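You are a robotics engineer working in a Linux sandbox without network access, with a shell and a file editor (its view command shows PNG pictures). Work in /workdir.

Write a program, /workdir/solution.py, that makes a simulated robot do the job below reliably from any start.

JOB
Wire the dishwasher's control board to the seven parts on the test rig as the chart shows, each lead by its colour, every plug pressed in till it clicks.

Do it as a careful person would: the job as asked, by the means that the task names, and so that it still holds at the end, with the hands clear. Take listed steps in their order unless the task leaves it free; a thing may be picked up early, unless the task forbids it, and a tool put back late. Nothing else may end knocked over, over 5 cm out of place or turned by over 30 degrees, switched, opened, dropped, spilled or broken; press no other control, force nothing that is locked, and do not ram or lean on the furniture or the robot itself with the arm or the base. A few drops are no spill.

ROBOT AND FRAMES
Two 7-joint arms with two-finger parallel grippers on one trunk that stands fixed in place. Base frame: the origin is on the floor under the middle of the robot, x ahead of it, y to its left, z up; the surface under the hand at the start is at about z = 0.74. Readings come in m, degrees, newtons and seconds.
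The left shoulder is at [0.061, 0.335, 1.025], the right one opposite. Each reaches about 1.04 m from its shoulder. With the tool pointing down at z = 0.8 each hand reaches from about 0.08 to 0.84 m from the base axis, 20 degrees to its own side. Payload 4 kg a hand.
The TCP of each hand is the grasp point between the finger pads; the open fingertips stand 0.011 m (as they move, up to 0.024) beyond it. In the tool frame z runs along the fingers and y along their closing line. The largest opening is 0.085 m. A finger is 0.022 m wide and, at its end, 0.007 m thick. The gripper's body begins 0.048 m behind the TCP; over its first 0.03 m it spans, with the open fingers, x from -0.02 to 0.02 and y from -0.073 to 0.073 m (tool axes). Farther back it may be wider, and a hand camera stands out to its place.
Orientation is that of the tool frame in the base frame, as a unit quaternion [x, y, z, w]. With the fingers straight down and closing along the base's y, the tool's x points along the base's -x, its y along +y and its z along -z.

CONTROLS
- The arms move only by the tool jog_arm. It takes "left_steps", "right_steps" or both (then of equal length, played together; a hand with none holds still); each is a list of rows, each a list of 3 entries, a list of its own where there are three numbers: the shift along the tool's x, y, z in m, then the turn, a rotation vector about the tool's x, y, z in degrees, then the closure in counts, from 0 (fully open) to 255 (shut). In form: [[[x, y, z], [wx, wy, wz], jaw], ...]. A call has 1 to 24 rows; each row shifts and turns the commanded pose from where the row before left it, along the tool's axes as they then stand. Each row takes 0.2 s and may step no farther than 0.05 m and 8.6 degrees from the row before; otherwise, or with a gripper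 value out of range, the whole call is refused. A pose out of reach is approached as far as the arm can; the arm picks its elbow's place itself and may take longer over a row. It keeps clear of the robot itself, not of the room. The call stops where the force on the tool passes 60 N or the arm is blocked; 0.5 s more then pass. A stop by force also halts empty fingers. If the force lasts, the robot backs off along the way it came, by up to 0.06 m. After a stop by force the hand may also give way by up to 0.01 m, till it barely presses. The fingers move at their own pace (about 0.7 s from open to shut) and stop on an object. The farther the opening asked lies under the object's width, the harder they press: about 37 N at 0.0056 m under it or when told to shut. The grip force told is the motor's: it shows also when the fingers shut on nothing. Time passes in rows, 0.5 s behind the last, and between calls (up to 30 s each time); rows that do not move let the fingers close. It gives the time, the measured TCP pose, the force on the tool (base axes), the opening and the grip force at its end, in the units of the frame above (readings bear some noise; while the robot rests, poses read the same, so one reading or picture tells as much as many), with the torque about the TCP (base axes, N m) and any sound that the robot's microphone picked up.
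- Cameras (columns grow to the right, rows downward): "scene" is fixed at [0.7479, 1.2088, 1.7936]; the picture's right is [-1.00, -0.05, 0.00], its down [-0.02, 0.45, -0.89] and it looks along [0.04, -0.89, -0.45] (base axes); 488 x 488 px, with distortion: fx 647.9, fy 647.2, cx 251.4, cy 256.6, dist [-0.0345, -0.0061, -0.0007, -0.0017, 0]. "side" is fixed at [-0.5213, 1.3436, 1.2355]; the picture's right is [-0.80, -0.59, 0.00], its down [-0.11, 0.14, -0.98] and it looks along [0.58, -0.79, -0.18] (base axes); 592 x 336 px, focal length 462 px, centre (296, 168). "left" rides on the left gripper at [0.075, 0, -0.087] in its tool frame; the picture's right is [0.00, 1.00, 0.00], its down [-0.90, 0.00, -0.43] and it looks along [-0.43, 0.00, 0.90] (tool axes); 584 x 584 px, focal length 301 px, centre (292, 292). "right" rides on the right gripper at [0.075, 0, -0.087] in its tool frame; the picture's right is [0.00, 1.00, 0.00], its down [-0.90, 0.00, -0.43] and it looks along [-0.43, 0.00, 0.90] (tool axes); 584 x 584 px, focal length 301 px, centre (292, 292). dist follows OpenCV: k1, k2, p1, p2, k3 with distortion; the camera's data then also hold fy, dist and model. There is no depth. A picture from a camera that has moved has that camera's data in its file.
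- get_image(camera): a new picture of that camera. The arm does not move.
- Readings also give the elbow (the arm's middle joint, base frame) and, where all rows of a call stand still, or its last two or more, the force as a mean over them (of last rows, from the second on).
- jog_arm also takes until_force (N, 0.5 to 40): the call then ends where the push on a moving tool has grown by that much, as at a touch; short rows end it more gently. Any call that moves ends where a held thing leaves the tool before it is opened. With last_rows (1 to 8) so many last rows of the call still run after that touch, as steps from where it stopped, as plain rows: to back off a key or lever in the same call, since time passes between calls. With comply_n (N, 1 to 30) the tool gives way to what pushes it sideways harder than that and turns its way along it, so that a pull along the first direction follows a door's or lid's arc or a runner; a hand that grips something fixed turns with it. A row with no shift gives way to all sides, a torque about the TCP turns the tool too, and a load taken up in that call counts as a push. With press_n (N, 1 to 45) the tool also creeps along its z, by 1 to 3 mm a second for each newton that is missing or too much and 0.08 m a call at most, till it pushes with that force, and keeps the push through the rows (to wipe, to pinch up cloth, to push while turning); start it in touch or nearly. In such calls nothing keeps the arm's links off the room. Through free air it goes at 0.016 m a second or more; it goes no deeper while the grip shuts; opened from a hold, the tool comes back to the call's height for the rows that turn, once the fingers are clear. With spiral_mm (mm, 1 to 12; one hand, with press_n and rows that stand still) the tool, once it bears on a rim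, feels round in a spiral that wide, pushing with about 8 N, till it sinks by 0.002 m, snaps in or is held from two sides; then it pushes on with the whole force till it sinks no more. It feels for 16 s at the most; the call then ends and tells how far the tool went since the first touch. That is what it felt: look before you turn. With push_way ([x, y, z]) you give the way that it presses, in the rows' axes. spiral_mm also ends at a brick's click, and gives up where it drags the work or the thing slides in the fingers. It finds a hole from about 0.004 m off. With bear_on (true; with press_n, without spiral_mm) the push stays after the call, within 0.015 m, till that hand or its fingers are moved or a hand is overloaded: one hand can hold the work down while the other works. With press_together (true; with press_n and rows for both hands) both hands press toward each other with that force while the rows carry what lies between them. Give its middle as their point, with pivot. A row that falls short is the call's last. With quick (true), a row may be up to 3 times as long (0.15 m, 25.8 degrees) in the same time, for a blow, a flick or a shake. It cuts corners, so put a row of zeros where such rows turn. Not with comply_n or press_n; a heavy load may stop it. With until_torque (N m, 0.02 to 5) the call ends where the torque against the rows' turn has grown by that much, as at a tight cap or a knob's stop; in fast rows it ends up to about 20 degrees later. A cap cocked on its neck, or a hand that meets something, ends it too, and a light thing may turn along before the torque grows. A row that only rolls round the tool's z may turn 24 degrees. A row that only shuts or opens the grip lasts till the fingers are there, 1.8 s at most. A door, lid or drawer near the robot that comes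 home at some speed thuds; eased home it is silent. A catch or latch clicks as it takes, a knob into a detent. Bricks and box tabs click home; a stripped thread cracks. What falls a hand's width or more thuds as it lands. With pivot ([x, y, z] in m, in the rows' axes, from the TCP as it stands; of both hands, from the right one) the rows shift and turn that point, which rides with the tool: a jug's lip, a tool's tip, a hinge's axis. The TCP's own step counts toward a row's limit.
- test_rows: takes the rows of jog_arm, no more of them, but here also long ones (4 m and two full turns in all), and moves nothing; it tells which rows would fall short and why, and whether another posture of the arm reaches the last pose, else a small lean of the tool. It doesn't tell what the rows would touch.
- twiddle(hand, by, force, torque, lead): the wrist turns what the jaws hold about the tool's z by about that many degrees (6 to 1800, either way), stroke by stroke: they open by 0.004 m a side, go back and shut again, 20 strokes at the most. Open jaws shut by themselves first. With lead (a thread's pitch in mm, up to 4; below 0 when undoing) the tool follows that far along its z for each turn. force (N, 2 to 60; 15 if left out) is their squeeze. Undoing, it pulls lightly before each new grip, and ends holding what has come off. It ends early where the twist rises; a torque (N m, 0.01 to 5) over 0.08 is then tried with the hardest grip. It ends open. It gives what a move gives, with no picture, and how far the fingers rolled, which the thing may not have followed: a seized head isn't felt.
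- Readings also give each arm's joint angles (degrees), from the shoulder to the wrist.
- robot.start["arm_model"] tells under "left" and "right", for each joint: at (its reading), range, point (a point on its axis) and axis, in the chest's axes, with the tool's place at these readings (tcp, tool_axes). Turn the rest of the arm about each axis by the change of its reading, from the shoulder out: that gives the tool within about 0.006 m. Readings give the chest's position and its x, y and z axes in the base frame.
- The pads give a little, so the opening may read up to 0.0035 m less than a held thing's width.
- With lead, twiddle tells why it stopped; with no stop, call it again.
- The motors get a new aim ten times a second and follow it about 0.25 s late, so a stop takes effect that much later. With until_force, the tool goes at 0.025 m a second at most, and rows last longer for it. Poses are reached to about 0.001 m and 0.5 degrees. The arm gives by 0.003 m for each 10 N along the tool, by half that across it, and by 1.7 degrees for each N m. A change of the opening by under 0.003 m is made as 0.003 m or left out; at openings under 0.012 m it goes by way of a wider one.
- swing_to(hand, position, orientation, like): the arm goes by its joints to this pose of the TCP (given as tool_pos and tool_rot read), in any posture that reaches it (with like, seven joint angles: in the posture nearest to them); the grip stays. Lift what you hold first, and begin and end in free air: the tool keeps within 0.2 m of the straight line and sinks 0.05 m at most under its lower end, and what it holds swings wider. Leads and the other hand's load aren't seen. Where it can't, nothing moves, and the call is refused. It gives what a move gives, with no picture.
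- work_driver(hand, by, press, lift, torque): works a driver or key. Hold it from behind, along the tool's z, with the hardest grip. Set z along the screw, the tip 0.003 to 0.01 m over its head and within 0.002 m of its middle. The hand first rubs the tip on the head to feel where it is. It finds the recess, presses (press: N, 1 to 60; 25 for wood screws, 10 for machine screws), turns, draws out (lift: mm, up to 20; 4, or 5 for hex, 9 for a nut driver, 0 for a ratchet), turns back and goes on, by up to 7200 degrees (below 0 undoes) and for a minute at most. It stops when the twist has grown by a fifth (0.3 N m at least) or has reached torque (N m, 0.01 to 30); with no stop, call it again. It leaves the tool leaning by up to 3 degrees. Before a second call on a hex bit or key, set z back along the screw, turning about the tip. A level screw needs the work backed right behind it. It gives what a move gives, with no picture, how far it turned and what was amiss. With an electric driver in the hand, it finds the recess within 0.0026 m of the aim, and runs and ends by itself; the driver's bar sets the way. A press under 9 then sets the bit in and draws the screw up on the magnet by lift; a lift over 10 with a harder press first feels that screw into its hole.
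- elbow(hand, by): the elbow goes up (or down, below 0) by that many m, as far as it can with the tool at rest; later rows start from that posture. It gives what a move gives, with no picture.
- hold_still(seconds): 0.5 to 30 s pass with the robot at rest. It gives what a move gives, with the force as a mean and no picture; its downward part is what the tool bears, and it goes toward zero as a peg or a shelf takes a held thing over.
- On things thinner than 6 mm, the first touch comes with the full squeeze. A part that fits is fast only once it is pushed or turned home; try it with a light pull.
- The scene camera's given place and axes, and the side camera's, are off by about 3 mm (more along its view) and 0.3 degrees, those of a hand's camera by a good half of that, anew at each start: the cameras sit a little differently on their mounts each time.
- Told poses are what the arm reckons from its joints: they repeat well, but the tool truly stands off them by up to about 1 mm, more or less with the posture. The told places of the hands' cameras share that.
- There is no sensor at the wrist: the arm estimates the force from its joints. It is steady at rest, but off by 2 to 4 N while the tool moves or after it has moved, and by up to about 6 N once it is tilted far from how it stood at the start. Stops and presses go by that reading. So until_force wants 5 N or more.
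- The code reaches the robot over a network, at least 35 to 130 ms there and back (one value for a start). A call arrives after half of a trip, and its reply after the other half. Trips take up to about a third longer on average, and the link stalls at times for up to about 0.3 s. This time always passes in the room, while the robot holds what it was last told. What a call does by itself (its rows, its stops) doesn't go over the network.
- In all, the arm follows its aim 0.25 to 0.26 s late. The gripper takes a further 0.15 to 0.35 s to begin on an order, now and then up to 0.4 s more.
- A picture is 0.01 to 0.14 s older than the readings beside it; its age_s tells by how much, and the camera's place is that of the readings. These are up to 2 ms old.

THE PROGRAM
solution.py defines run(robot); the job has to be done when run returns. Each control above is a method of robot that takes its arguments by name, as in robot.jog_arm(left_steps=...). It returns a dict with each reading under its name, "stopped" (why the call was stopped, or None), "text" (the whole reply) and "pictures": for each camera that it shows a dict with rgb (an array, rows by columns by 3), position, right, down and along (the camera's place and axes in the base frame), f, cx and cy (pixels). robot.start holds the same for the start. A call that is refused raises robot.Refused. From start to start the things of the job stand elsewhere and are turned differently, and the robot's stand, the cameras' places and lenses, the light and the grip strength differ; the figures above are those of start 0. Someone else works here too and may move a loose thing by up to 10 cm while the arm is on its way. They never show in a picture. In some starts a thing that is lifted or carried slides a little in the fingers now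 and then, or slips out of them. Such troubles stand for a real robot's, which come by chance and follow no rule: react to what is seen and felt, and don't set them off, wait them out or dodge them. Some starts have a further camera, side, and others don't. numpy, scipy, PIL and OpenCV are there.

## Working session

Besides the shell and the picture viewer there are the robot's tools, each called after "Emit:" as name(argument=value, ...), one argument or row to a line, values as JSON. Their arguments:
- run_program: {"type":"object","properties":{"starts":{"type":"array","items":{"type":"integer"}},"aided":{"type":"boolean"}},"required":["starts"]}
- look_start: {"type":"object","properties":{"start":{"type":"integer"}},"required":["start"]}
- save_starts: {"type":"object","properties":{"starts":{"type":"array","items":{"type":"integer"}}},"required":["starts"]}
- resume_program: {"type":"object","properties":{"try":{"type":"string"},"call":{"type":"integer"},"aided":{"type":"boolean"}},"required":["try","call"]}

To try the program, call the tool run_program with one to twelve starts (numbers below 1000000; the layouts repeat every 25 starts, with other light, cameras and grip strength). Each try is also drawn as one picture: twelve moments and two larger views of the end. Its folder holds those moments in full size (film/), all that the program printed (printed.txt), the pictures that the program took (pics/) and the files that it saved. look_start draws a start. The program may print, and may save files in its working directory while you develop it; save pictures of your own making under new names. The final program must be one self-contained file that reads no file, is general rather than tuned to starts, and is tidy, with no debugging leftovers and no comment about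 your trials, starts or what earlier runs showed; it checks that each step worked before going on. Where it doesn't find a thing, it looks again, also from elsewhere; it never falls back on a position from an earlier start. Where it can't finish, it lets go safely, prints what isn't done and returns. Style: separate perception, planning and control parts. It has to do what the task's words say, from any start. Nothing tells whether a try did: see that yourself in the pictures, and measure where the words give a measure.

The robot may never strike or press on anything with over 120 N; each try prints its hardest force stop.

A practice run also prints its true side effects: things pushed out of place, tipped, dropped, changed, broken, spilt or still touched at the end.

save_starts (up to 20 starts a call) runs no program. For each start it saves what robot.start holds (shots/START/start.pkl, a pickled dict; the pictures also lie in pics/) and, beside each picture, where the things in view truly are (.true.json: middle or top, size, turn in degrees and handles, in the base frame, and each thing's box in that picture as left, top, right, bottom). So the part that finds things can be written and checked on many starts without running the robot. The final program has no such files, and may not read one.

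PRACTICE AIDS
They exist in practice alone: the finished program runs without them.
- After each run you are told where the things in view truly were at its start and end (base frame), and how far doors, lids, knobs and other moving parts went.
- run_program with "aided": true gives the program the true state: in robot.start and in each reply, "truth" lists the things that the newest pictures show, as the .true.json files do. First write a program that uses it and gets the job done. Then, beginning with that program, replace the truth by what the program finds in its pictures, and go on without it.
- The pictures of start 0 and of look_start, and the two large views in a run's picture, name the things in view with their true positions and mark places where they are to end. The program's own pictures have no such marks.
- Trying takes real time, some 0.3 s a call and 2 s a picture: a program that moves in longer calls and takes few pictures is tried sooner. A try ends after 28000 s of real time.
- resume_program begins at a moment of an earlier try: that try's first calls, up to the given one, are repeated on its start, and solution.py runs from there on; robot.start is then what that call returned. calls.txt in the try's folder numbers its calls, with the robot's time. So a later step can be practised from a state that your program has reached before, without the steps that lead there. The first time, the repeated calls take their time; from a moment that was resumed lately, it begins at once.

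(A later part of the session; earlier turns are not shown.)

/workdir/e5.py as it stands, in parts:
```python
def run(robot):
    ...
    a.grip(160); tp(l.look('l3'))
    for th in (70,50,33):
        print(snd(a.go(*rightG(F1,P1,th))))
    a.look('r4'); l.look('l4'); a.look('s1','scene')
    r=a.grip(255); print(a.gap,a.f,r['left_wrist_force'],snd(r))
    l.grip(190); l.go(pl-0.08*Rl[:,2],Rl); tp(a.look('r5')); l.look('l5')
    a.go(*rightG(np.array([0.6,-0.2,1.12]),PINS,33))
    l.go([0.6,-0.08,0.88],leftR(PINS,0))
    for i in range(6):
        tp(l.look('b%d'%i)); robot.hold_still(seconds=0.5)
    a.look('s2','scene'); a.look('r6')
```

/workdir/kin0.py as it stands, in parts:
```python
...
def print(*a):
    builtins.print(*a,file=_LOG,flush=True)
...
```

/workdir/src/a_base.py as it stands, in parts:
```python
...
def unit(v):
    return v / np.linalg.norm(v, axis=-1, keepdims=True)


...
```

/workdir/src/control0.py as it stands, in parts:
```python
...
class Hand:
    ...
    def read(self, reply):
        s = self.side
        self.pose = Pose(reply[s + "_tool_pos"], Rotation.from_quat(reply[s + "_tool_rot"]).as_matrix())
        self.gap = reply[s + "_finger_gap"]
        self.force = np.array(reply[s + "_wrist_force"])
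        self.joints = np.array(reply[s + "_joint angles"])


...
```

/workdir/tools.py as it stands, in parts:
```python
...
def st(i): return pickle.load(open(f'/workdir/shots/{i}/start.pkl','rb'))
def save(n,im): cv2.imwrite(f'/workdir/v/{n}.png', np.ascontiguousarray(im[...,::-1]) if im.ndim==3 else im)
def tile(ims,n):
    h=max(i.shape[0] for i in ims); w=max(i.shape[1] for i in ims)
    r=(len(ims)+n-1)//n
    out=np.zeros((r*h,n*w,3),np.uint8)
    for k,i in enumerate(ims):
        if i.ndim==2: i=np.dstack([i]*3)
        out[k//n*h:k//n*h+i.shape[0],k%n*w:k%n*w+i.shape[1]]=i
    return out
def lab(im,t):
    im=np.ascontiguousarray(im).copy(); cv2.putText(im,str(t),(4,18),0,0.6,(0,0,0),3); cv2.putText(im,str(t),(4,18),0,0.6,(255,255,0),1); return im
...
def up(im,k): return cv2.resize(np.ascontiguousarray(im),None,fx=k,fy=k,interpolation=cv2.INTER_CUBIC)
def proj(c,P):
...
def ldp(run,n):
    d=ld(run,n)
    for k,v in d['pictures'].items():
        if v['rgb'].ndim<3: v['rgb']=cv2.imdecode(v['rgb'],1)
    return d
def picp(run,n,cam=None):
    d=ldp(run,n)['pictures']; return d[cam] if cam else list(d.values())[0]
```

```bash
cd /workdir && grep -h -E "swing|REFUSED" runs/009_*/log.txt | cut -c1-200; cut -c1-250 runs/009_start0/log.txt; tail -n 7 runs/009_start24/log.txt | cut -c1-250; python3 - <<'E'
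from tools import *
S=[0,1,5,6,9,11,16,19,22,24]
save('a',cv2.resize(tile([lab(picp(f'009_start{s}','ov')['rgb'],s) for s in S],4),None,fx=0.75,fy=0.75,interpolation=cv2.INTER_AREA))
save('b',tile([lab(picp(f'009_start{s}',n)['rgb'],n) for s,n in [(1,'rig0'),(5,'rig1'),(6,'rt0'),(9,'rt1'),(11,'lt0'),(16,'lt2')]],3))
E
```

```text
swing [-39.1  63.9 -55.2  93.  128.8 -59.2 -51.6] 10.6 
swing [-39.   64.1 -55.1  92.7 129.1 -59.7 -51.8] 15.0 
swing [-39.   64.  -55.1  92.7 129.  -59.6 -51.6] 10.4 
swing [-38.8  63.6 -54.5  92.8 128.3 -60.  -51.1] 10.3 
swing [-39.   63.9 -55.   92.9 128.8 -59.5 -51.5] 10.1 
swing [-39.1  63.9 -55.2  93.1 128.8 -59.1 -51.3] 11.0 head pan, tilt: [-25.5, 52.4]
swing [-39.   64.  -55.1  92.6 129.1 -59.8 -51.7] 9.8 
swing [-39.1  63.9 -55.1  93.1 128.6 -59.4 -51.7] 9.8 
swing [-38.9  63.8 -54.8  92.5 129.  -59.8 -51.8] 11.7 
swing [-39.1  64.  -55.2  92.8 129.1 -59.4 -51.9] 10.1 
swing [-39.1  63.9 -55.2  93.  128.8 -59.2 -51.6] 10.6 
  mv r [ 0.584 -0.39   1.106] err [-0.5 -0.6 -0.1] 0.3 q [-7  7  2 96 -8 43 14] f [0.8 0.1 1.3] gap 0.0852 t 15.8 
  mv r [ 0.604 -0.33   0.876] err [0.1 0.6 0.5] 0.4 q [ -1  28   0 117  -4   1   4] f [1.8 2.  2.7] gap 0.0852 t 17.6 
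  mv r [ 0.604 -0.46   0.876] err [-0.1  0.  -1. ] 0.3 q [-33  32 -20 112   3   5  16] f [0.  0.4 1.2] gap 0.0852 t 19.1 
  mv r [ 0.63 -0.66  0.88] err [-0.4 -0.1  0.5] 0.3 q [-23  56  19  46 -16  78 -52] f [-1.6  1.5  2.2] gap 0.0295 t 22.4 
  mv r [ 0.74 -0.66  0.84] err [ 0.3 -0.1  0.4] 0.4 q [-22  68  18  27 -18  75 -59] f [-0.5  0.8  1.5] gap 0.0295 t 23.6 
  mv r [ 0.6  -0.15  1.12] err [-1.3  0.4 -1.3] 0.4 q [  44    7   11  114   86   26 -104] f [3.  0.4 2.4] gap 0.0295 t 28.6 
  mv r [ 0.61 -0.1   0.87] err [-0.4 -0.6 -0.1] 0.5 q [  3  55 -44  65  37  73  44] f [-1.8  0.3 -0.5] gap 0.0295 t 32.6 
  mv r [ 0.72 -0.1   0.85] err [ 0.3 -0.1  0. ] 0.2 q [ 10  69 -43  31  40  85  58] f [-0.8  0.5 -0.7] gap 0.0295 t 34.0 
  mv r [ 0.8  -0.1   0.84] err [ 0.4 -0.4  0.7] 0.3 q [  8  71 -42  30  42  71  61] f [-1.1  1.7  1.3] gap 0.0295 t 35.4 
  mv r [ 0.604 -0.46   0.876] err [-1.2 -0.8 -0.6] 0.2 q [-35  32 -22 113  15   5   4] f [0.5 2.8 2.2] gap 0.0851 t 18.5 
  mv r [ 0.63 -0.66  0.88] err [0.6 0.4 0.2] 0.4 q [-26  56  10  45  -8  78 -55] f [-0.7 -0.7  0.4] gap 0.0301 t 21.9 
  mv r [ 0.74 -0.66  0.84] err [-0.3  0.   1. ] 0.3 q [-23  67  10  29 -10  73 -60] f [-0.8  0.2  1. ] gap 0.0301 t 23.2 
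  mv r [ 0.6  -0.15  1.12] err [-0.7  2.1 -3.1] 0.4 q [  36    8    2  114   86   28 -104] f [1.1 1.6 3. ] gap 0.0301 t 28.1 
  mv r [ 0.61 -0.1   0.87] err [-0.8 -1.3  0. ] 0.4 q [  0  57 -52  65  43  76  41] f [-0.7 -0.1  0. ] gap 0.0301 t 32.1 
  mv r [ 0.72 -0.1   0.85] err [0.6 0.1 1.3] 0.3 q [  9  70 -48  31  45  86  57] f [-0.8  1.2  0.8] gap 0.0301 t 34.2 
  mv r [ 0.8  -0.1   0.84] err [ 0.1 -0.1  0.2] 0.2 q [  8  73 -49  29  49  73  59] f [0.8 1.2 1. ] gap 0.0301 t 35.7 
```

View /workdir/v/a.png

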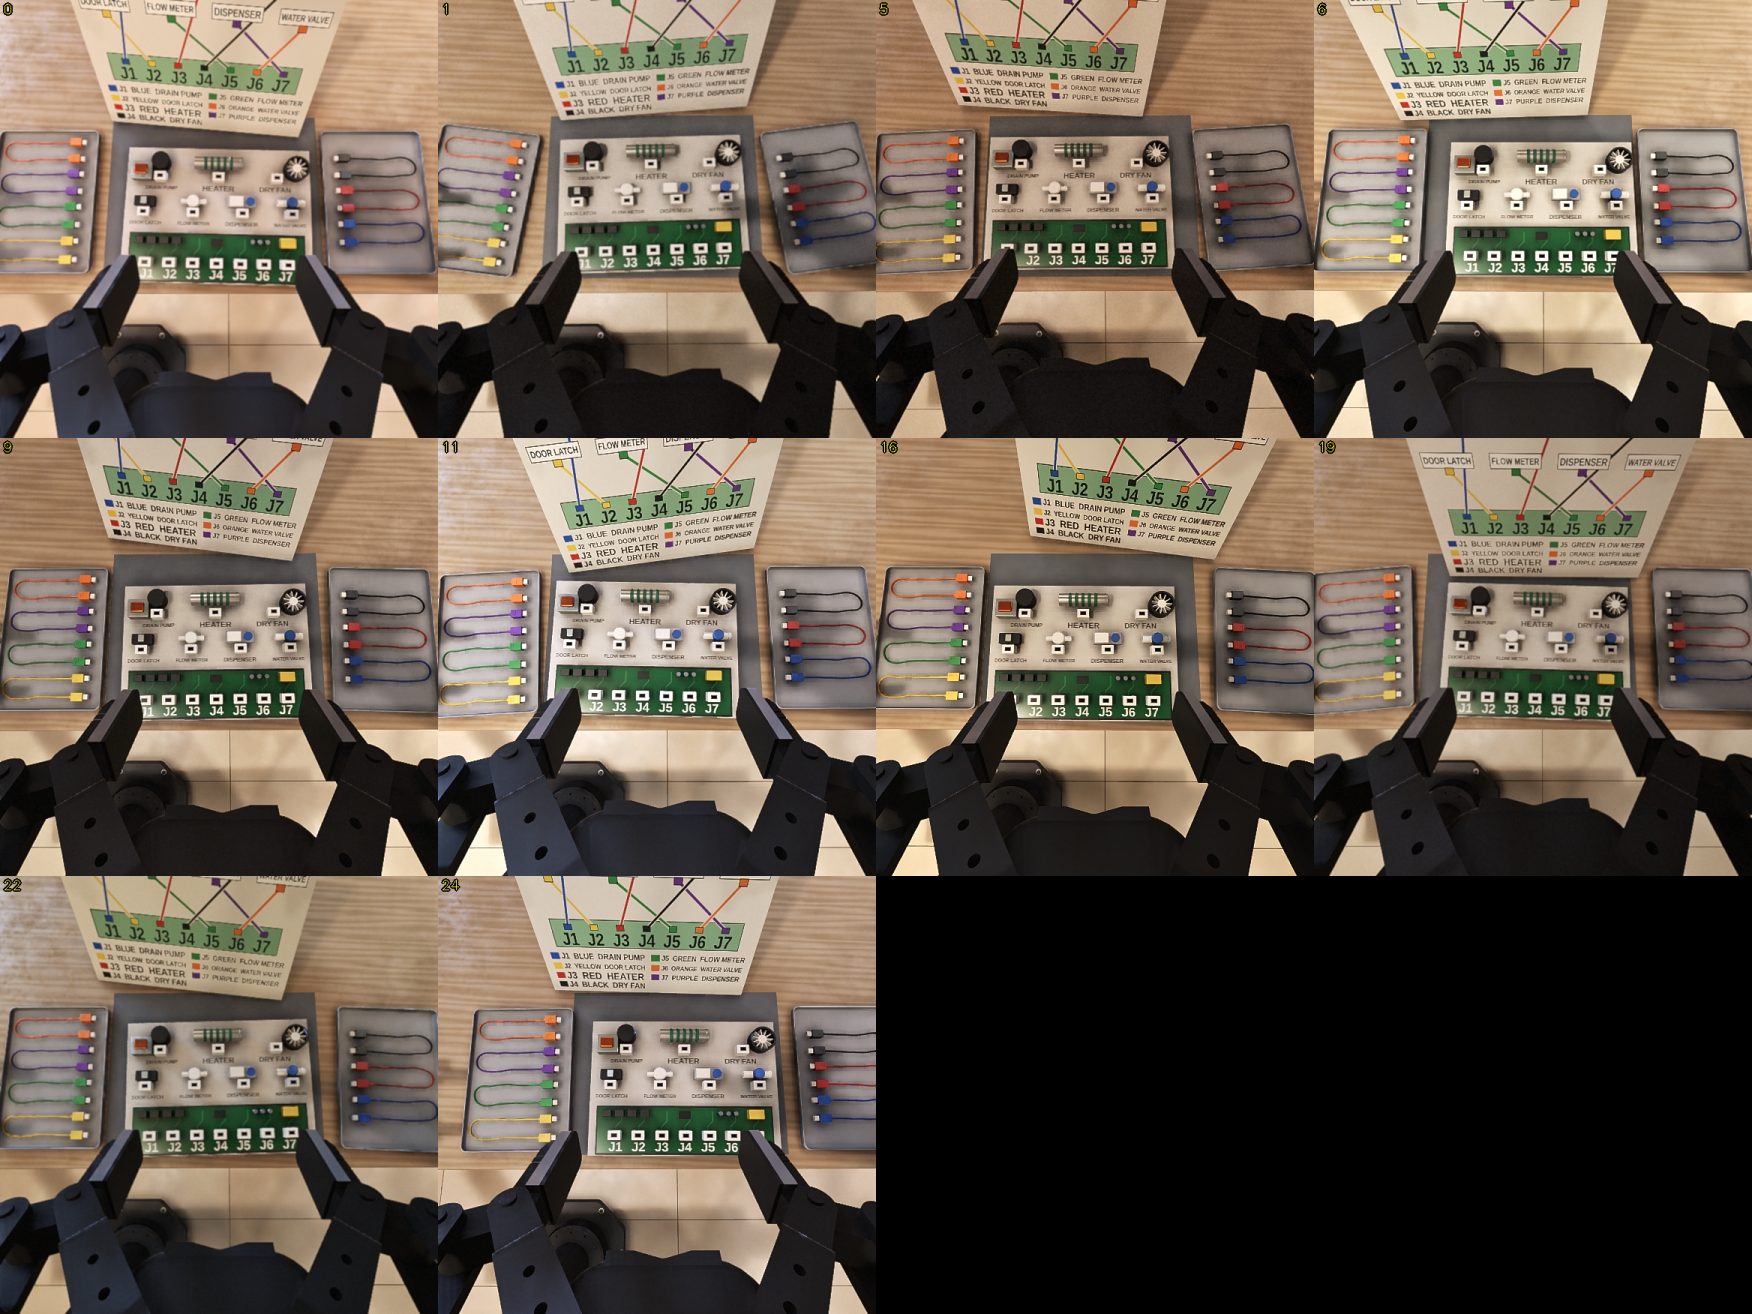

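View /workdir/v/b.png

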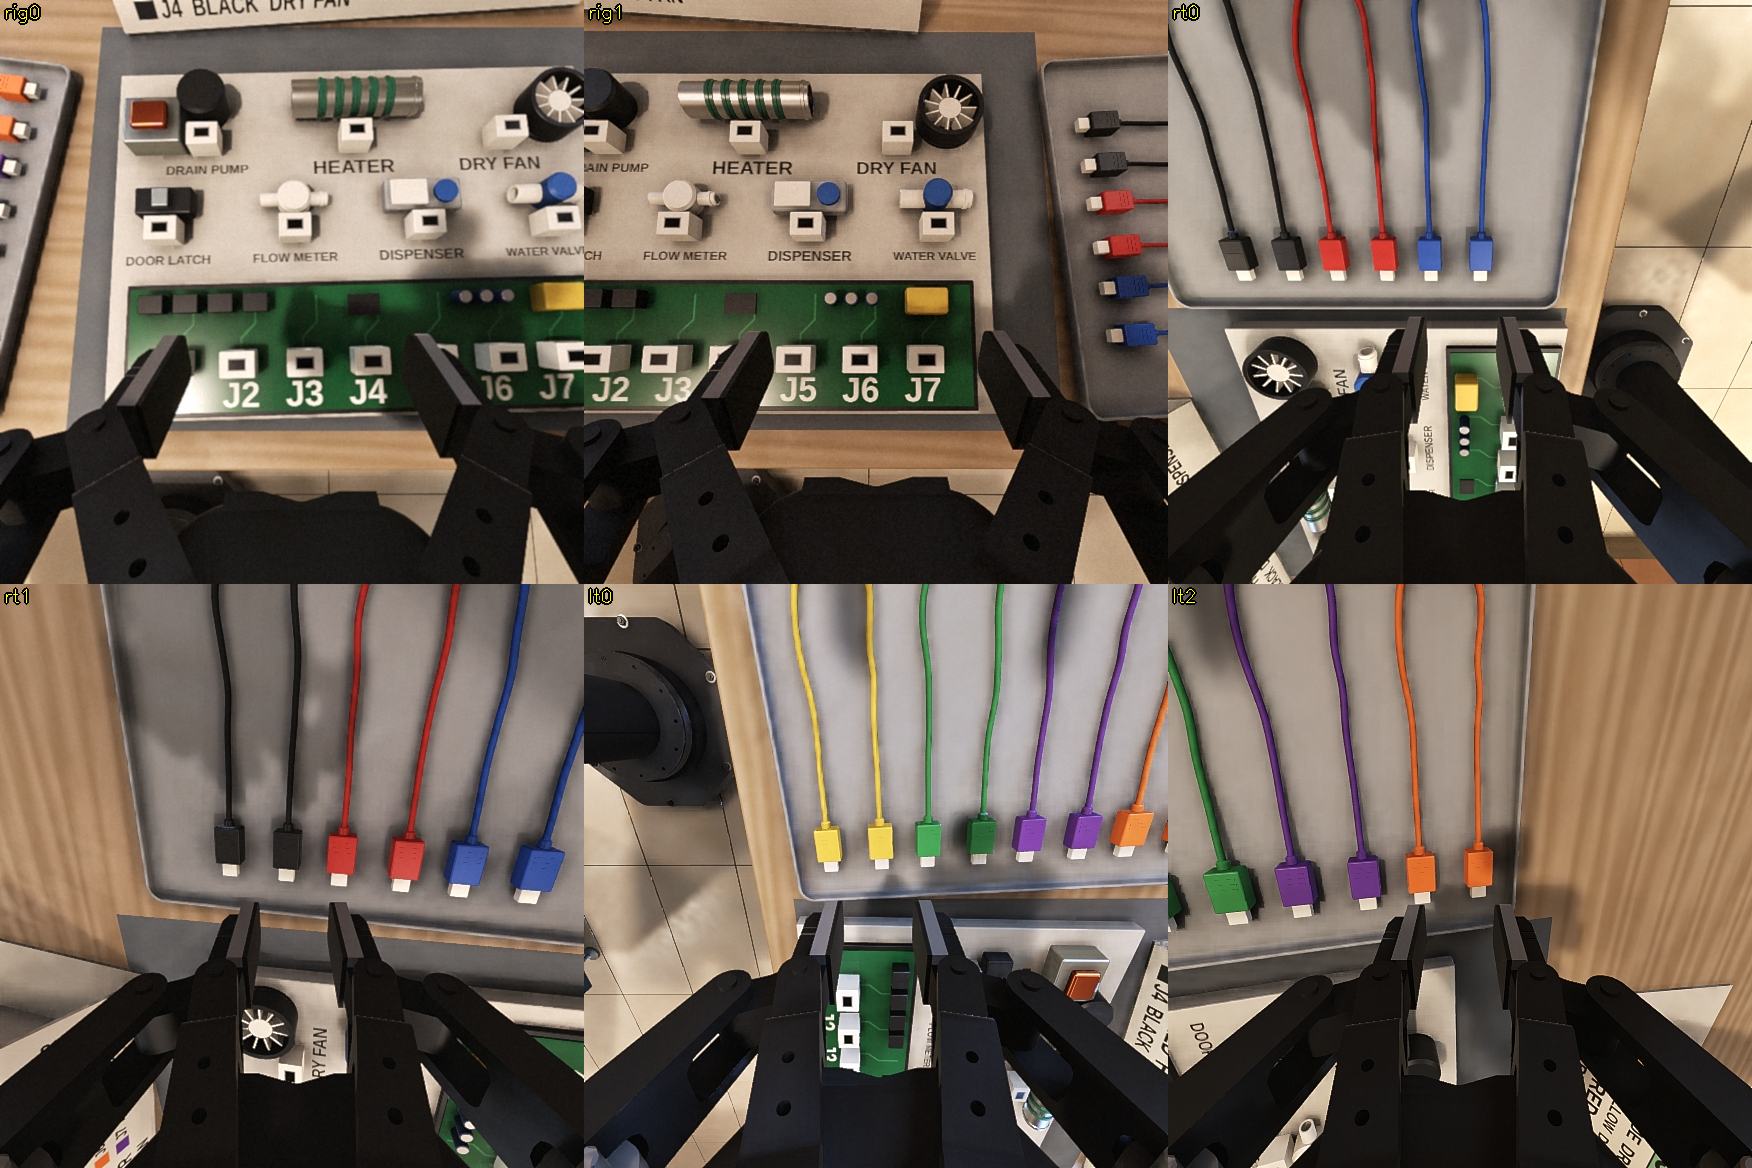

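```bash
cd /workdir
python3 - <<'E'
from tools import *
ims=[]
for s,n,(u,v) in [(1,'rig0',(335,362)),(1,'rig0',(205,135)),(1,'rig0',(295,222)),(1,'rig0',(530,358)),(9,'rig1',(240,360)),(6,'rig0',(160,222)),(11,'rig1',(330,222)),(22,'rig0',(240,360)),(9,'rt1',(258,270)),(9,'rt1',(500,285)),(16,'lt2',(280,290)),(16,'lt2',(100,300))]:
    im=picp(f'009_start{s}',n)['rgb']; ims.append(up(im[v-42:v+42,max(0,u-54):u+54],4))
save('a',tile(ims,4))
E
```

```text
(no output)
```

View /workdir/v/a.png

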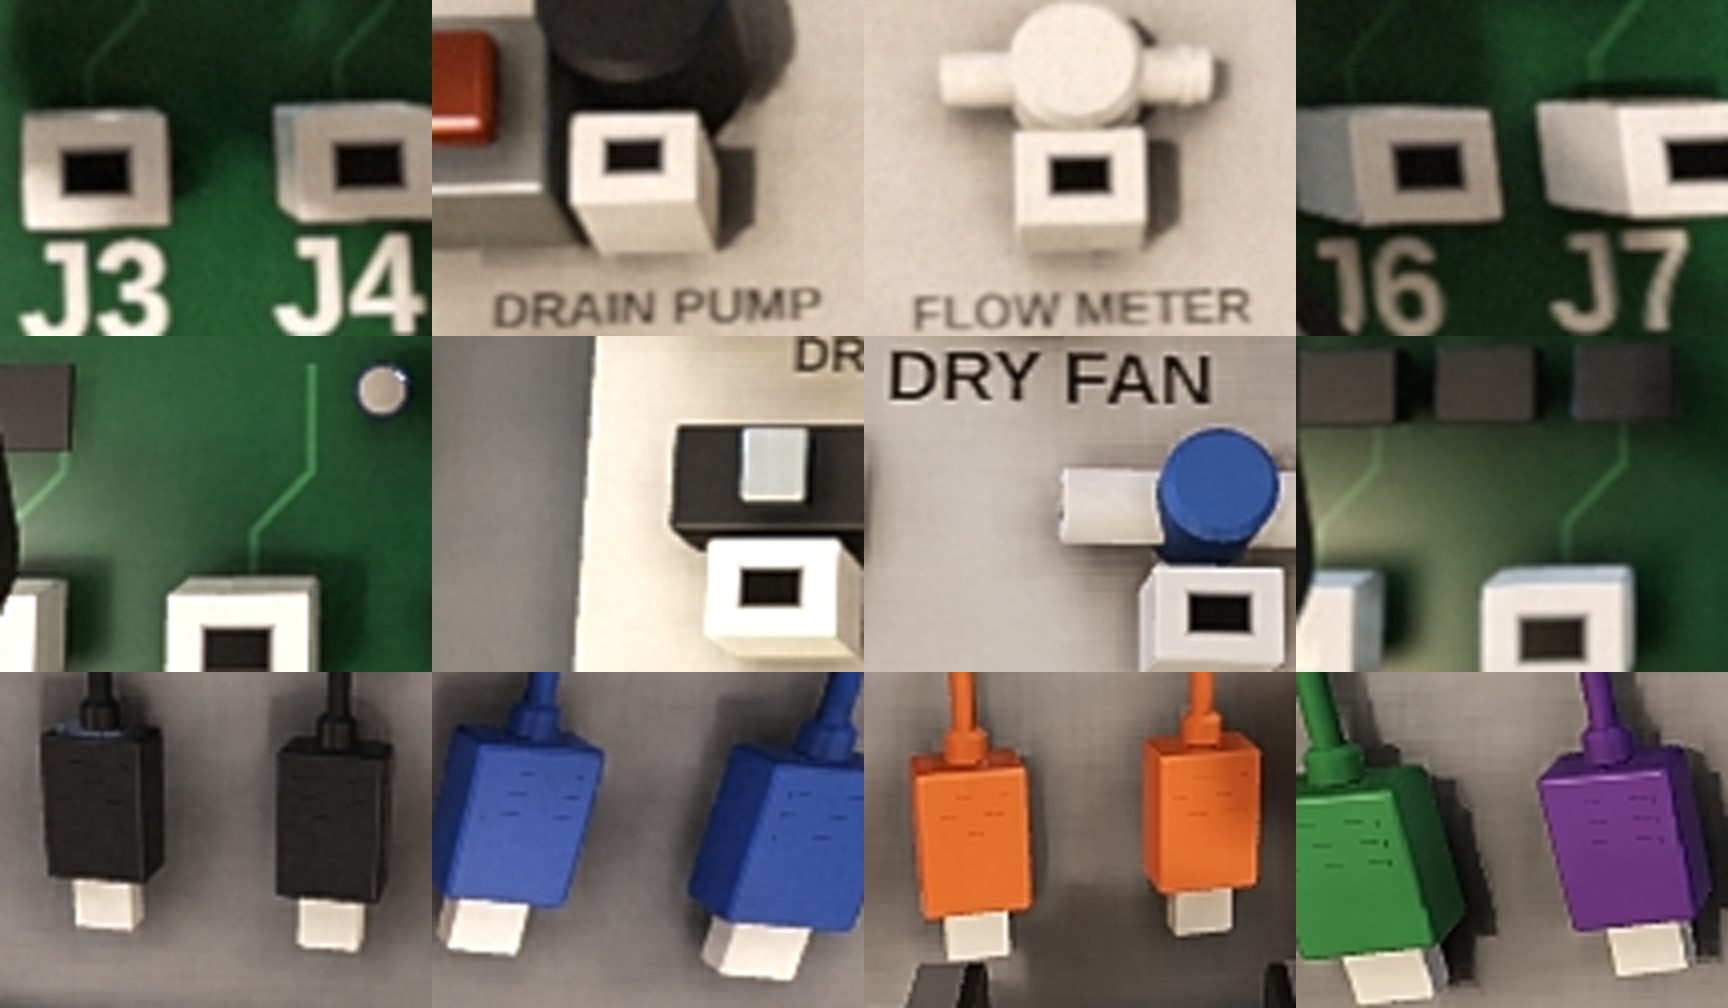

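```bash
cd /workdir && cat > /tmp/c.py <<'E'
from tools import *
exec(open('src/a_base.py').read())
np.set_printoptions(precision=2,suppress=True,linewidth=200)
F=301.3
CR=np.array([[0,1,0],[-0.902,0,-0.432],[-0.432,0,0.902]]).T; CP=np.array([0.075,0,-0.087])
s=st(0); c=s['pictures']['right']; R=Rotation.from_quat(s['right_tool_rot']).as_matrix()
print(R.T@np.array([c['right'],c['down'],c['along']]).T*100)
def back(uv,axis,val):
    d=CR@np.array([(uv[0]-292)/F,(uv[1]-292)/F,1]); return CP+d*(val-CP[axis])/d[axis]
for uv in [(182,341),(189,364),(188,374),(156,450),(143,465),(168,529)]: print(uv,back(uv,1,-0.0426)*1e3)
def pr(P):
    q=(np.array(P)-CP)@CR; return 292+F*q[:2]/q[2],q[2]
for P in [(0.011,-0.0426,0.011),(-0.011,-0.0426,0.011),(-0.011,-0.0426,-0.0265),(0.011,-0.0426,-0.0265),(0.011,-0.0496,0.011)]: print(P,pr(P))
for z in (-0.048,-0.04,-0.035): print(back((240,491),2,z)*1e3)
E
python3 - < /tmp/c.py
```

```text
[[  0.15 -90.16 -43.24]
 [100.     0.1    0.14]
 [ -0.09 -43.24  90.16]]
(182, 341) [  7.48 -42.6   10.05]
(189, 364) [ -5.69 -42.6   12.54]
(188, 374) [ -8.61 -42.6    9.81]
(156, 450) [-10.41 -42.6  -23.25]
(143, 465) [ -6.83 -42.6  -30.67]
(168, 529) [-43.16 -42.6  -28.81]
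(0.011, -0.0426, 0.011) (array([181.39, 331.96]), np.float64(0.116044))
(-0.011, -0.0426, 0.011) (array([189.77, 376.56]), np.float64(0.125548))
(-0.011, -0.0426, -0.0265) (array([152.06, 460.96]), np.float64(0.091723))
(0.011, -0.0426, -0.0265) (array([135.89, 407.77]), np.float64(0.082219))
(0.011, -0.0496, 0.011) (array([163.22, 331.96]), np.float64(0.116044))
[ 10.   -10.91 -48.  ]
[ -3.33 -13.15 -40.  ]
[-11.66 -14.55 -35.  ]
```

```bash
cd /workdir && cat > /tmp/c.py <<'E'
from tools import *
exec(open('src/a_base.py').read())
np.set_printoptions(precision=2,suppress=True,linewidth=200)
F=301.3
def search(score,spread,rounds=9,count=200):
    rng=np.random.default_rng(0); spread=np.array(spread,float)
    mean,cov=np.zeros(len(spread)),np.eye(len(spread))
    for i in range(rounds):
        x=rng.multivariate_normal(mean,cov,count*(6 if i==0 else 1)); 
        if i: x=np.vstack([x,elite[:3]])
        s=score(x*spread); o=np.argsort(-s); elite=x[o[:count//8]]
        mean=elite.mean(0); cov=1.3*np.cov(elite.T)+1e-7*np.eye(len(spread))
    return mean*spread,score(mean[None]*spread)[0]
def samp(im,uv): 
    uv=uv.astype(np.float32); return cv2.remap(im,uv[...,0],uv[...,1],cv2.INTER_LINEAR,borderMode=cv2.BORDER_REPLICATE)
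# u offsets from centre (left side), v offsets from centre, depth ; dark side on the right-hand when walking from a to b (image coords)
seg=np.array([[-108,50,-103,70,.120,.124],[-106,86,-135,156,.122,.094],[-146,178,-126,230,.087,.100],[-64,199,-44,199,.065,.065],[-196,117,-228,137,.085,.075],[-150,72,-182,108,.108,.092],[-110,220,-82,208,.068,.066]],float)
N=8
def pts(seg):
    t=np.linspace(0,1,N)[None,:,None]
    a=np.c_[seg[:,:2]/F,np.ones(len(seg))]*seg[:,4:5]; b=np.c_[seg[:,2:4]/F,np.ones(len(seg))]*seg[:,5:6]
    P=a[:,None]*(1-t)+b[:,None]*t; d=unit(seg[:,2:4]-seg[:,:2]); n=np.c_[d[:,1],-d[:,0]]*np.array(SG)[:,None]
    P=P.reshape(-1,3); n=np.repeat(n,N,0)
    return np.vstack([P,P*[-1,1,1]]),np.vstack([n,n*[-1,1]])
SG=[1,1,1,1,-1,-1,1]
def sc(g,P,n,d,w=1.2):
    q=P[None]-d[:,None]; uv=291.5+F*q[...,:2]/q[...,2:]
    return samp(g,uv+w*n)-samp(g,uv-w*n)
G=[]
for i in range(27):
    s=st(i)
    for h in ('left','right'): G.append(cv2.GaussianBlur(np.minimum(s['pictures'][h]['rgb'].max(2),130).astype(np.float32),(0,0),0.7))
for it in range(4):
    P,n=pts(seg)
    D=np.array([search(lambda d:sc(g,P,n,d,2.5 if it==0 else 1.2).mean(1),[.002]*3)[0] for g in G])
    print(it,D.mean(0)*1e3,D.std(0)*1e3,np.mean([sc(g,P,n,d[None]).mean() for g,d in zip(G,D)]))
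    D-=D.mean(0)*[0,1,1]
    for k in range(len(seg)):
        dd=unit(seg[k,2:4]-seg[k,:2]); nn=np.array([dd[1],-dd[0]]); best=None
        for a in np.arange(-5,5.1,1)*(1 if it<2 else .25):
            for b in np.arange(-5,5.1,1)*(1 if it<2 else .25):
                s2=seg.copy(); s2[k,:2]+=a*nn; s2[k,2:4]+=b*nn; P2,n2=pts(s2); idx=np.r_[k*N:k*N+N,len(P2)//2+k*N:len(P2)//2+k*N+N]
                v=np.mean([sc(g,P2[idx],n2[idx],d[None]).mean() for g,d in zip(G,D)])
                if best is None or v>best[0]: best=(v,s2)
        seg=best[1]; print('   ',k,round(best[0],1),end='')
    print()
print(repr(seg)); P,n=pts(seg)
S=np.array([sc(g,P,n,d[None]).mean() for g,d in zip(G,D)]); print(np.sort(S).round())
ims=[]
for j in list(np.argsort(S)[:3])+[5]:
    im=up(st(j//2)['pictures'][('left','right')[j%2]]['rgb'][300:550,40:544],1.7)
    q=P-D[j]; uv=291.5+F*q[:,:2]/q[:,2:]
    for u,v in uv: cv2.circle(im,(int((u-40+.5)*1.7),int((v-300+.5)*1.7)),1,(0,255,0),-1)
    ims.append(im)
save('a',tile(ims,2))
E
python3 - < /tmp/c.py
```

```text
0 [-0.2   0.35  1.57] [1.09 1.11 2.77] 31.081163
    0 45.4    1 51.7    2 54.3    3 53.4    4 49.3    5 30.9    6 16.6
1 [-0.22  0.08 -0.27] [0.94 1.09 2.19] 47.769974
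    0 62.4    1 65.6    2 37.9    3 76.0    4 54.8    5 65.4    6 62.6
2 [-0.22 -0.01 -0.15] [0.94 1.11 2.03] 63.715725
    0 63.0    1 65.8    2 34.5    3 86.5    4 55.7    5 70.6    6 71.8
3 [-0.22 -0.02 -0.01] [0.94 1.11 2.03] 64.16477
    0 62.9    1 65.7    2 34.6    3 86.8    4 55.8    5 71.1    6 71.8
array([[-108.97,   50.24, -104.92,   70.58,    0.12,    0.12],
       [-104.15,   86.77, -134.77,  156.1 ,    0.12,    0.09],
       [-149.96,  179.53, -127.87,  230.7 ,    0.09,    0.1 ],
       [ -64.1 ,  199.5 ,  -44.05,  199.5 ,    0.07,    0.07],
       [-196.26,  116.58, -228.93,  135.52,    0.09,    0.07],
       [-156.18,   66.53, -185.34,  104.99,    0.11,    0.09],
       [-106.73,  226.73,  -79.17,  213.  ,    0.07,    0.07]])
[46. 51. 51. 53. 56. 57. 58. 58. 59. 59. 59. 60. 60. 60. 61. 61. 61. 62. 62. 63. 63. 63. 63. 63. 63. 64. 64. 65. 65. 65. 66. 66. 66. 67. 67. 67. 67. 67. 67. 68. 68. 68. 68. 68. 69. 71. 71. 71. 73.
 73. 74. 74. 75. 76.]
```

View /workdir/v/a.png

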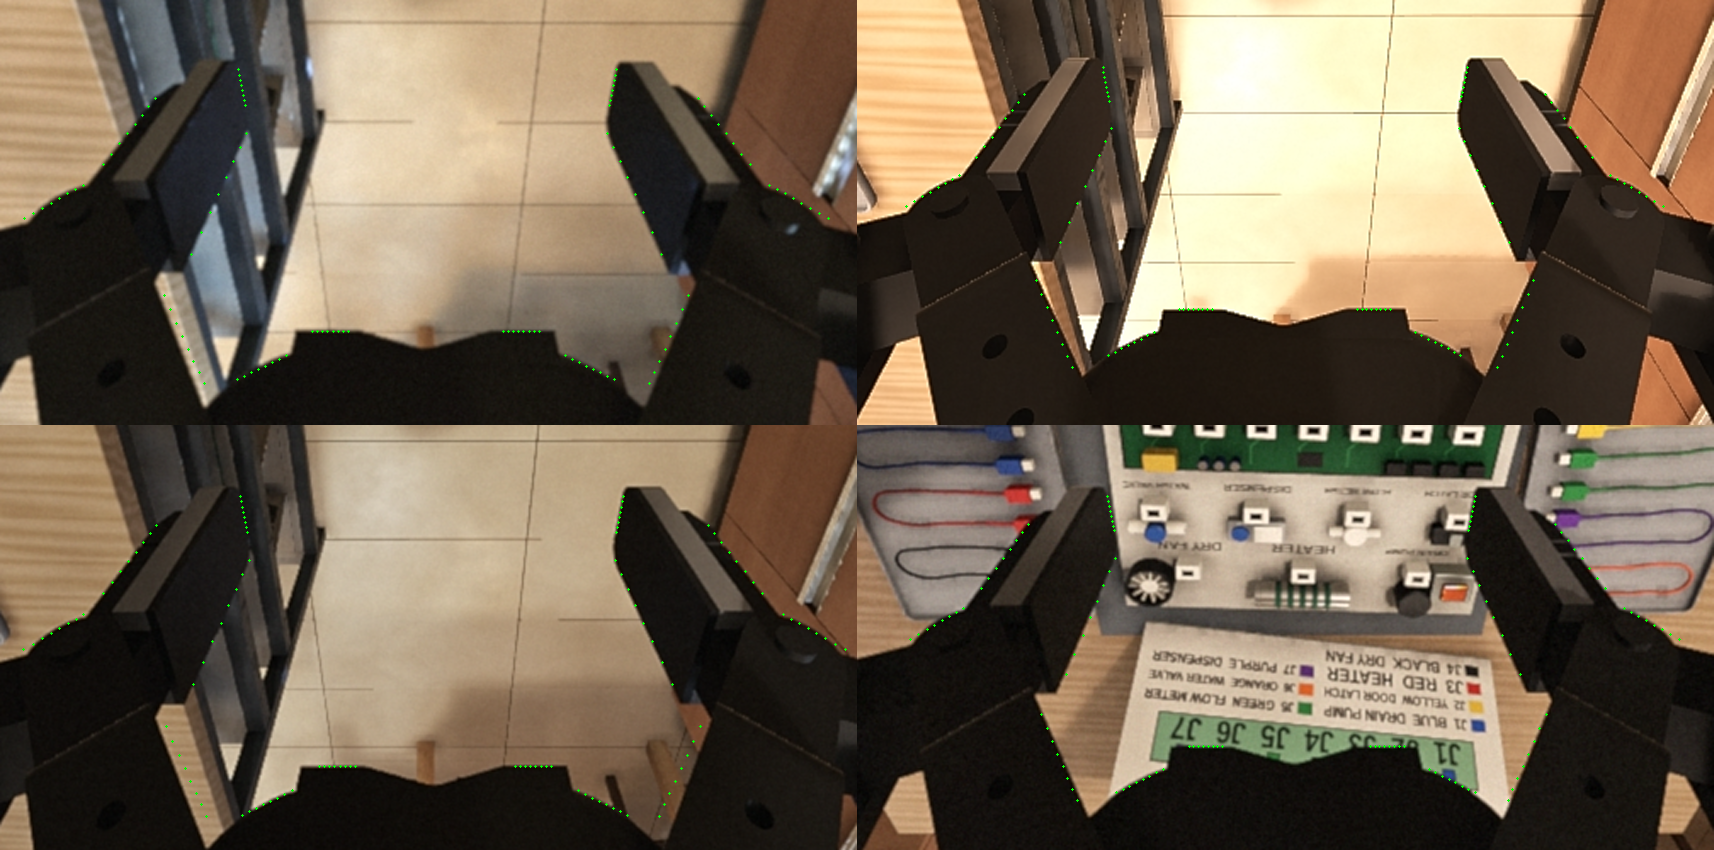

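```bash
cd /workdir && python3 - <<'E'
src=open('/tmp/c.py').read()
src=src.replace("seg=np.array([[-108,50","seg=np.array([[-108.97,50.24,-104.92,70.58,.120,.124],[-104.15,86.77,-134.77,156.1,.122,.094],[-149.96,179.53,-127.87,230.7,.07,.055],[-64.1,199.5,-44.05,199.5,.065,.065],[-196.26,116.58,-228.93,135.52,.085,.075],[-156.18,66.53,-185.34,104.99,.108,.092],[-106.73,226.73,-79.17,213,.068,.066]]) #[[-108,50")
src=src.replace("        seg=best[1];","""        seg=best[1]
        if k>=2:
            for a in (.85,.93,1,1.07,1.15):
              for b in (.85,.93,1,1.07,1.15):
                s2=seg.copy(); s2[k,4:]*=[a,b]; P2,n2=pts(s2)
                v=np.mean([sc(g,P2[idx],n2[idx],d[None]).mean() for g,d in zip(G,D)])
                if v>best[0]: best=(v,s2)
        seg=best[1];""").replace("range(4)","range(6)").replace("2.5 if it==0 else 1.2","1.2").replace("print(repr(seg))","print(repr((seg*[1,1,1,1,1e3,1e3]).round(1)))")
exec(src)
E
```

```text
0 [-0.19  0.04  0.14] [0.94 1.1  2.07] 69.30434
    0 62.8    1 65.8    2 80.0    3 86.3    4 56.8    5 71.4    6 72.7
1 [-0.18 -0.03 -0.05] [0.93 1.11 2.05] 71.301865
    0 62.6    1 65.9    2 81.0    3 87.5    4 56.8    5 71.2    6 73.5
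2 [-0.18 -0.03 -0.05] [0.93 1.11 2.05] 71.301865
    0 62.6    1 65.9    2 82.7    3 87.5    4 57.1    5 71.2    6 73.5
3 [-0.18 -0.01  0.01] [0.93 1.1  2.05] 71.55036
    0 62.7    1 65.9    2 82.8    3 87.4    4 57.2    5 71.1    6 73.3
4 [-0.18 -0.01  0.01] [0.93 1.1  2.05] 71.576385
    0 62.7    1 65.8    2 82.8    3 87.3    4 57.3    5 71.1    6 73.4
5 [-0.18 -0.    0.01] [0.93 1.1  2.05] 71.52575
    0 62.7    1 65.8    2 82.9    3 87.4    4 57.3    5 71.1    6 73.4
array([[-109. ,   50.2, -104.9,   70.6,  120. ,  124. ],
       [-104.2,   86.8, -134.8,  156.1,  122. ,   94. ],
       [-150.4,  179.7, -128.8,  231.1,   65.1,   55. ],
       [ -64.1,  199.5,  -44. ,  199.5,   65. ,   65. ],
       [-196.1,  116.8, -229.3,  134.9,  104.6,   55.1],
       [-156.2,   66.5, -185.3,  105. ,  108. ,   98.4],
       [-106.6,  227. ,  -79.2,  213. ,   63.2,   66. ]])
[54. 60. 61. 63. 63. 64. 65. 66. 66. 66. 67. 67. 67. 68. 68. 68. 69. 70. 71. 71. 71. 71. 72. 72. 72. 72. 72. 72. 73. 73. 73. 73. 74. 74. 74. 74. 74. 74. 74. 75. 75. 76. 76. 77. 77. 77. 77. 77. 77.
 78. 79. 79. 80. 80.]
```

```bash
cd /workdir && python3 - <<'E'
from tools import *
import collections
np.set_printoptions(precision=2,suppress=True,linewidth=200)
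D=collections.defaultdict(list)
def add(k,c,P):
    u,v=proj(c,P)
    if 3<u<580 and 3<v<325:
        px=c['rgb'][int(v)-1:int(v)+2,int(u)-1:int(u)+2].reshape(-1,3).mean(0)
        D[k].append(cv2.cvtColor(px[None,None].astype(np.float32)/255,cv2.COLOR_RGB2HSV)[0,0])
for s in [0,1,5,6,9,11,16,19,22,24]:
    for n in ['ov','rt0','rt1','lt0','lt1','lt2']:
        d=ldp(f'009_start{s}',n); c=d['pictures']['right']
        for t in d['truth']:
            if 'plug' in t['name']:
                P=np.array(t['centre']); sg=1 if P[1]>-0.4 else -1
                add(t['name'].split()[0],c,P+[0,sg*0.004,0.006])
                if n!='ov': add('nose',c,P+[0,-sg*0.012,0.003]); add('tray',c,P+[0.018,sg*0.004,-0.006])
        if n=='ov':
            for P in [(0.9,-0.02,0.74),(0.9,-0.75,0.74),(0.95,-0.8,0.74),(0.95,0.0,0.74)]: add('wood',c,np.array(P))
for k,v in D.items():
    v=np.array(v); h=(v[:,0]+40)%360-40
    print(k,len(v),'h',np.percentile(h,[1,10,50,90,99]).round(),'s',np.percentile(v[:,1],[1,10,50,90,99]),'v',np.percentile(v[:,2],[1,10,50,90,99]))
E
```

```text
yellow 45 h [43. 44. 47. 51. 57.] s [0.54 0.6  0.66 0.72 0.73] v [0.82 0.85 0.93 1.   1.  ]
blue 59 h [224. 225. 225. 227. 230.] s [0.41 0.52 0.61 0.69 0.72] v [0.29 0.35 0.52 0.67 0.76]
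green 64 h [117. 119. 123. 128. 131.] s [0.45 0.47 0.52 0.57 0.59] v [0.33 0.47 0.55 0.68 0.72]
red 60 h [-3.  2.  3.  5.  6.] s [0.57 0.64 0.73 0.79 0.81] v [0.45 0.53 0.69 0.81 0.9 ]
purple 74 h [272. 274. 282. 286. 289.] s [0.47 0.54 0.57 0.6  0.62] v [0.46 0.49 0.55 0.68 0.74]
wood 40 h [25. 27. 29. 31. 32.] s [0.22 0.28 0.35 0.44 0.47] v [0.6  0.63 0.7  0.82 0.85]
nose 205 h [17. 23. 31. 40. 60.] s [0.02 0.06 0.13 0.18 0.24] v [0.68 0.79 0.91 1.   1.  ]
tray 223 h [-21.   5.  23.  37. 302.] s [0.05 0.09 0.16 0.23 0.32] v [0.14 0.31 0.43 0.58 0.66]
```

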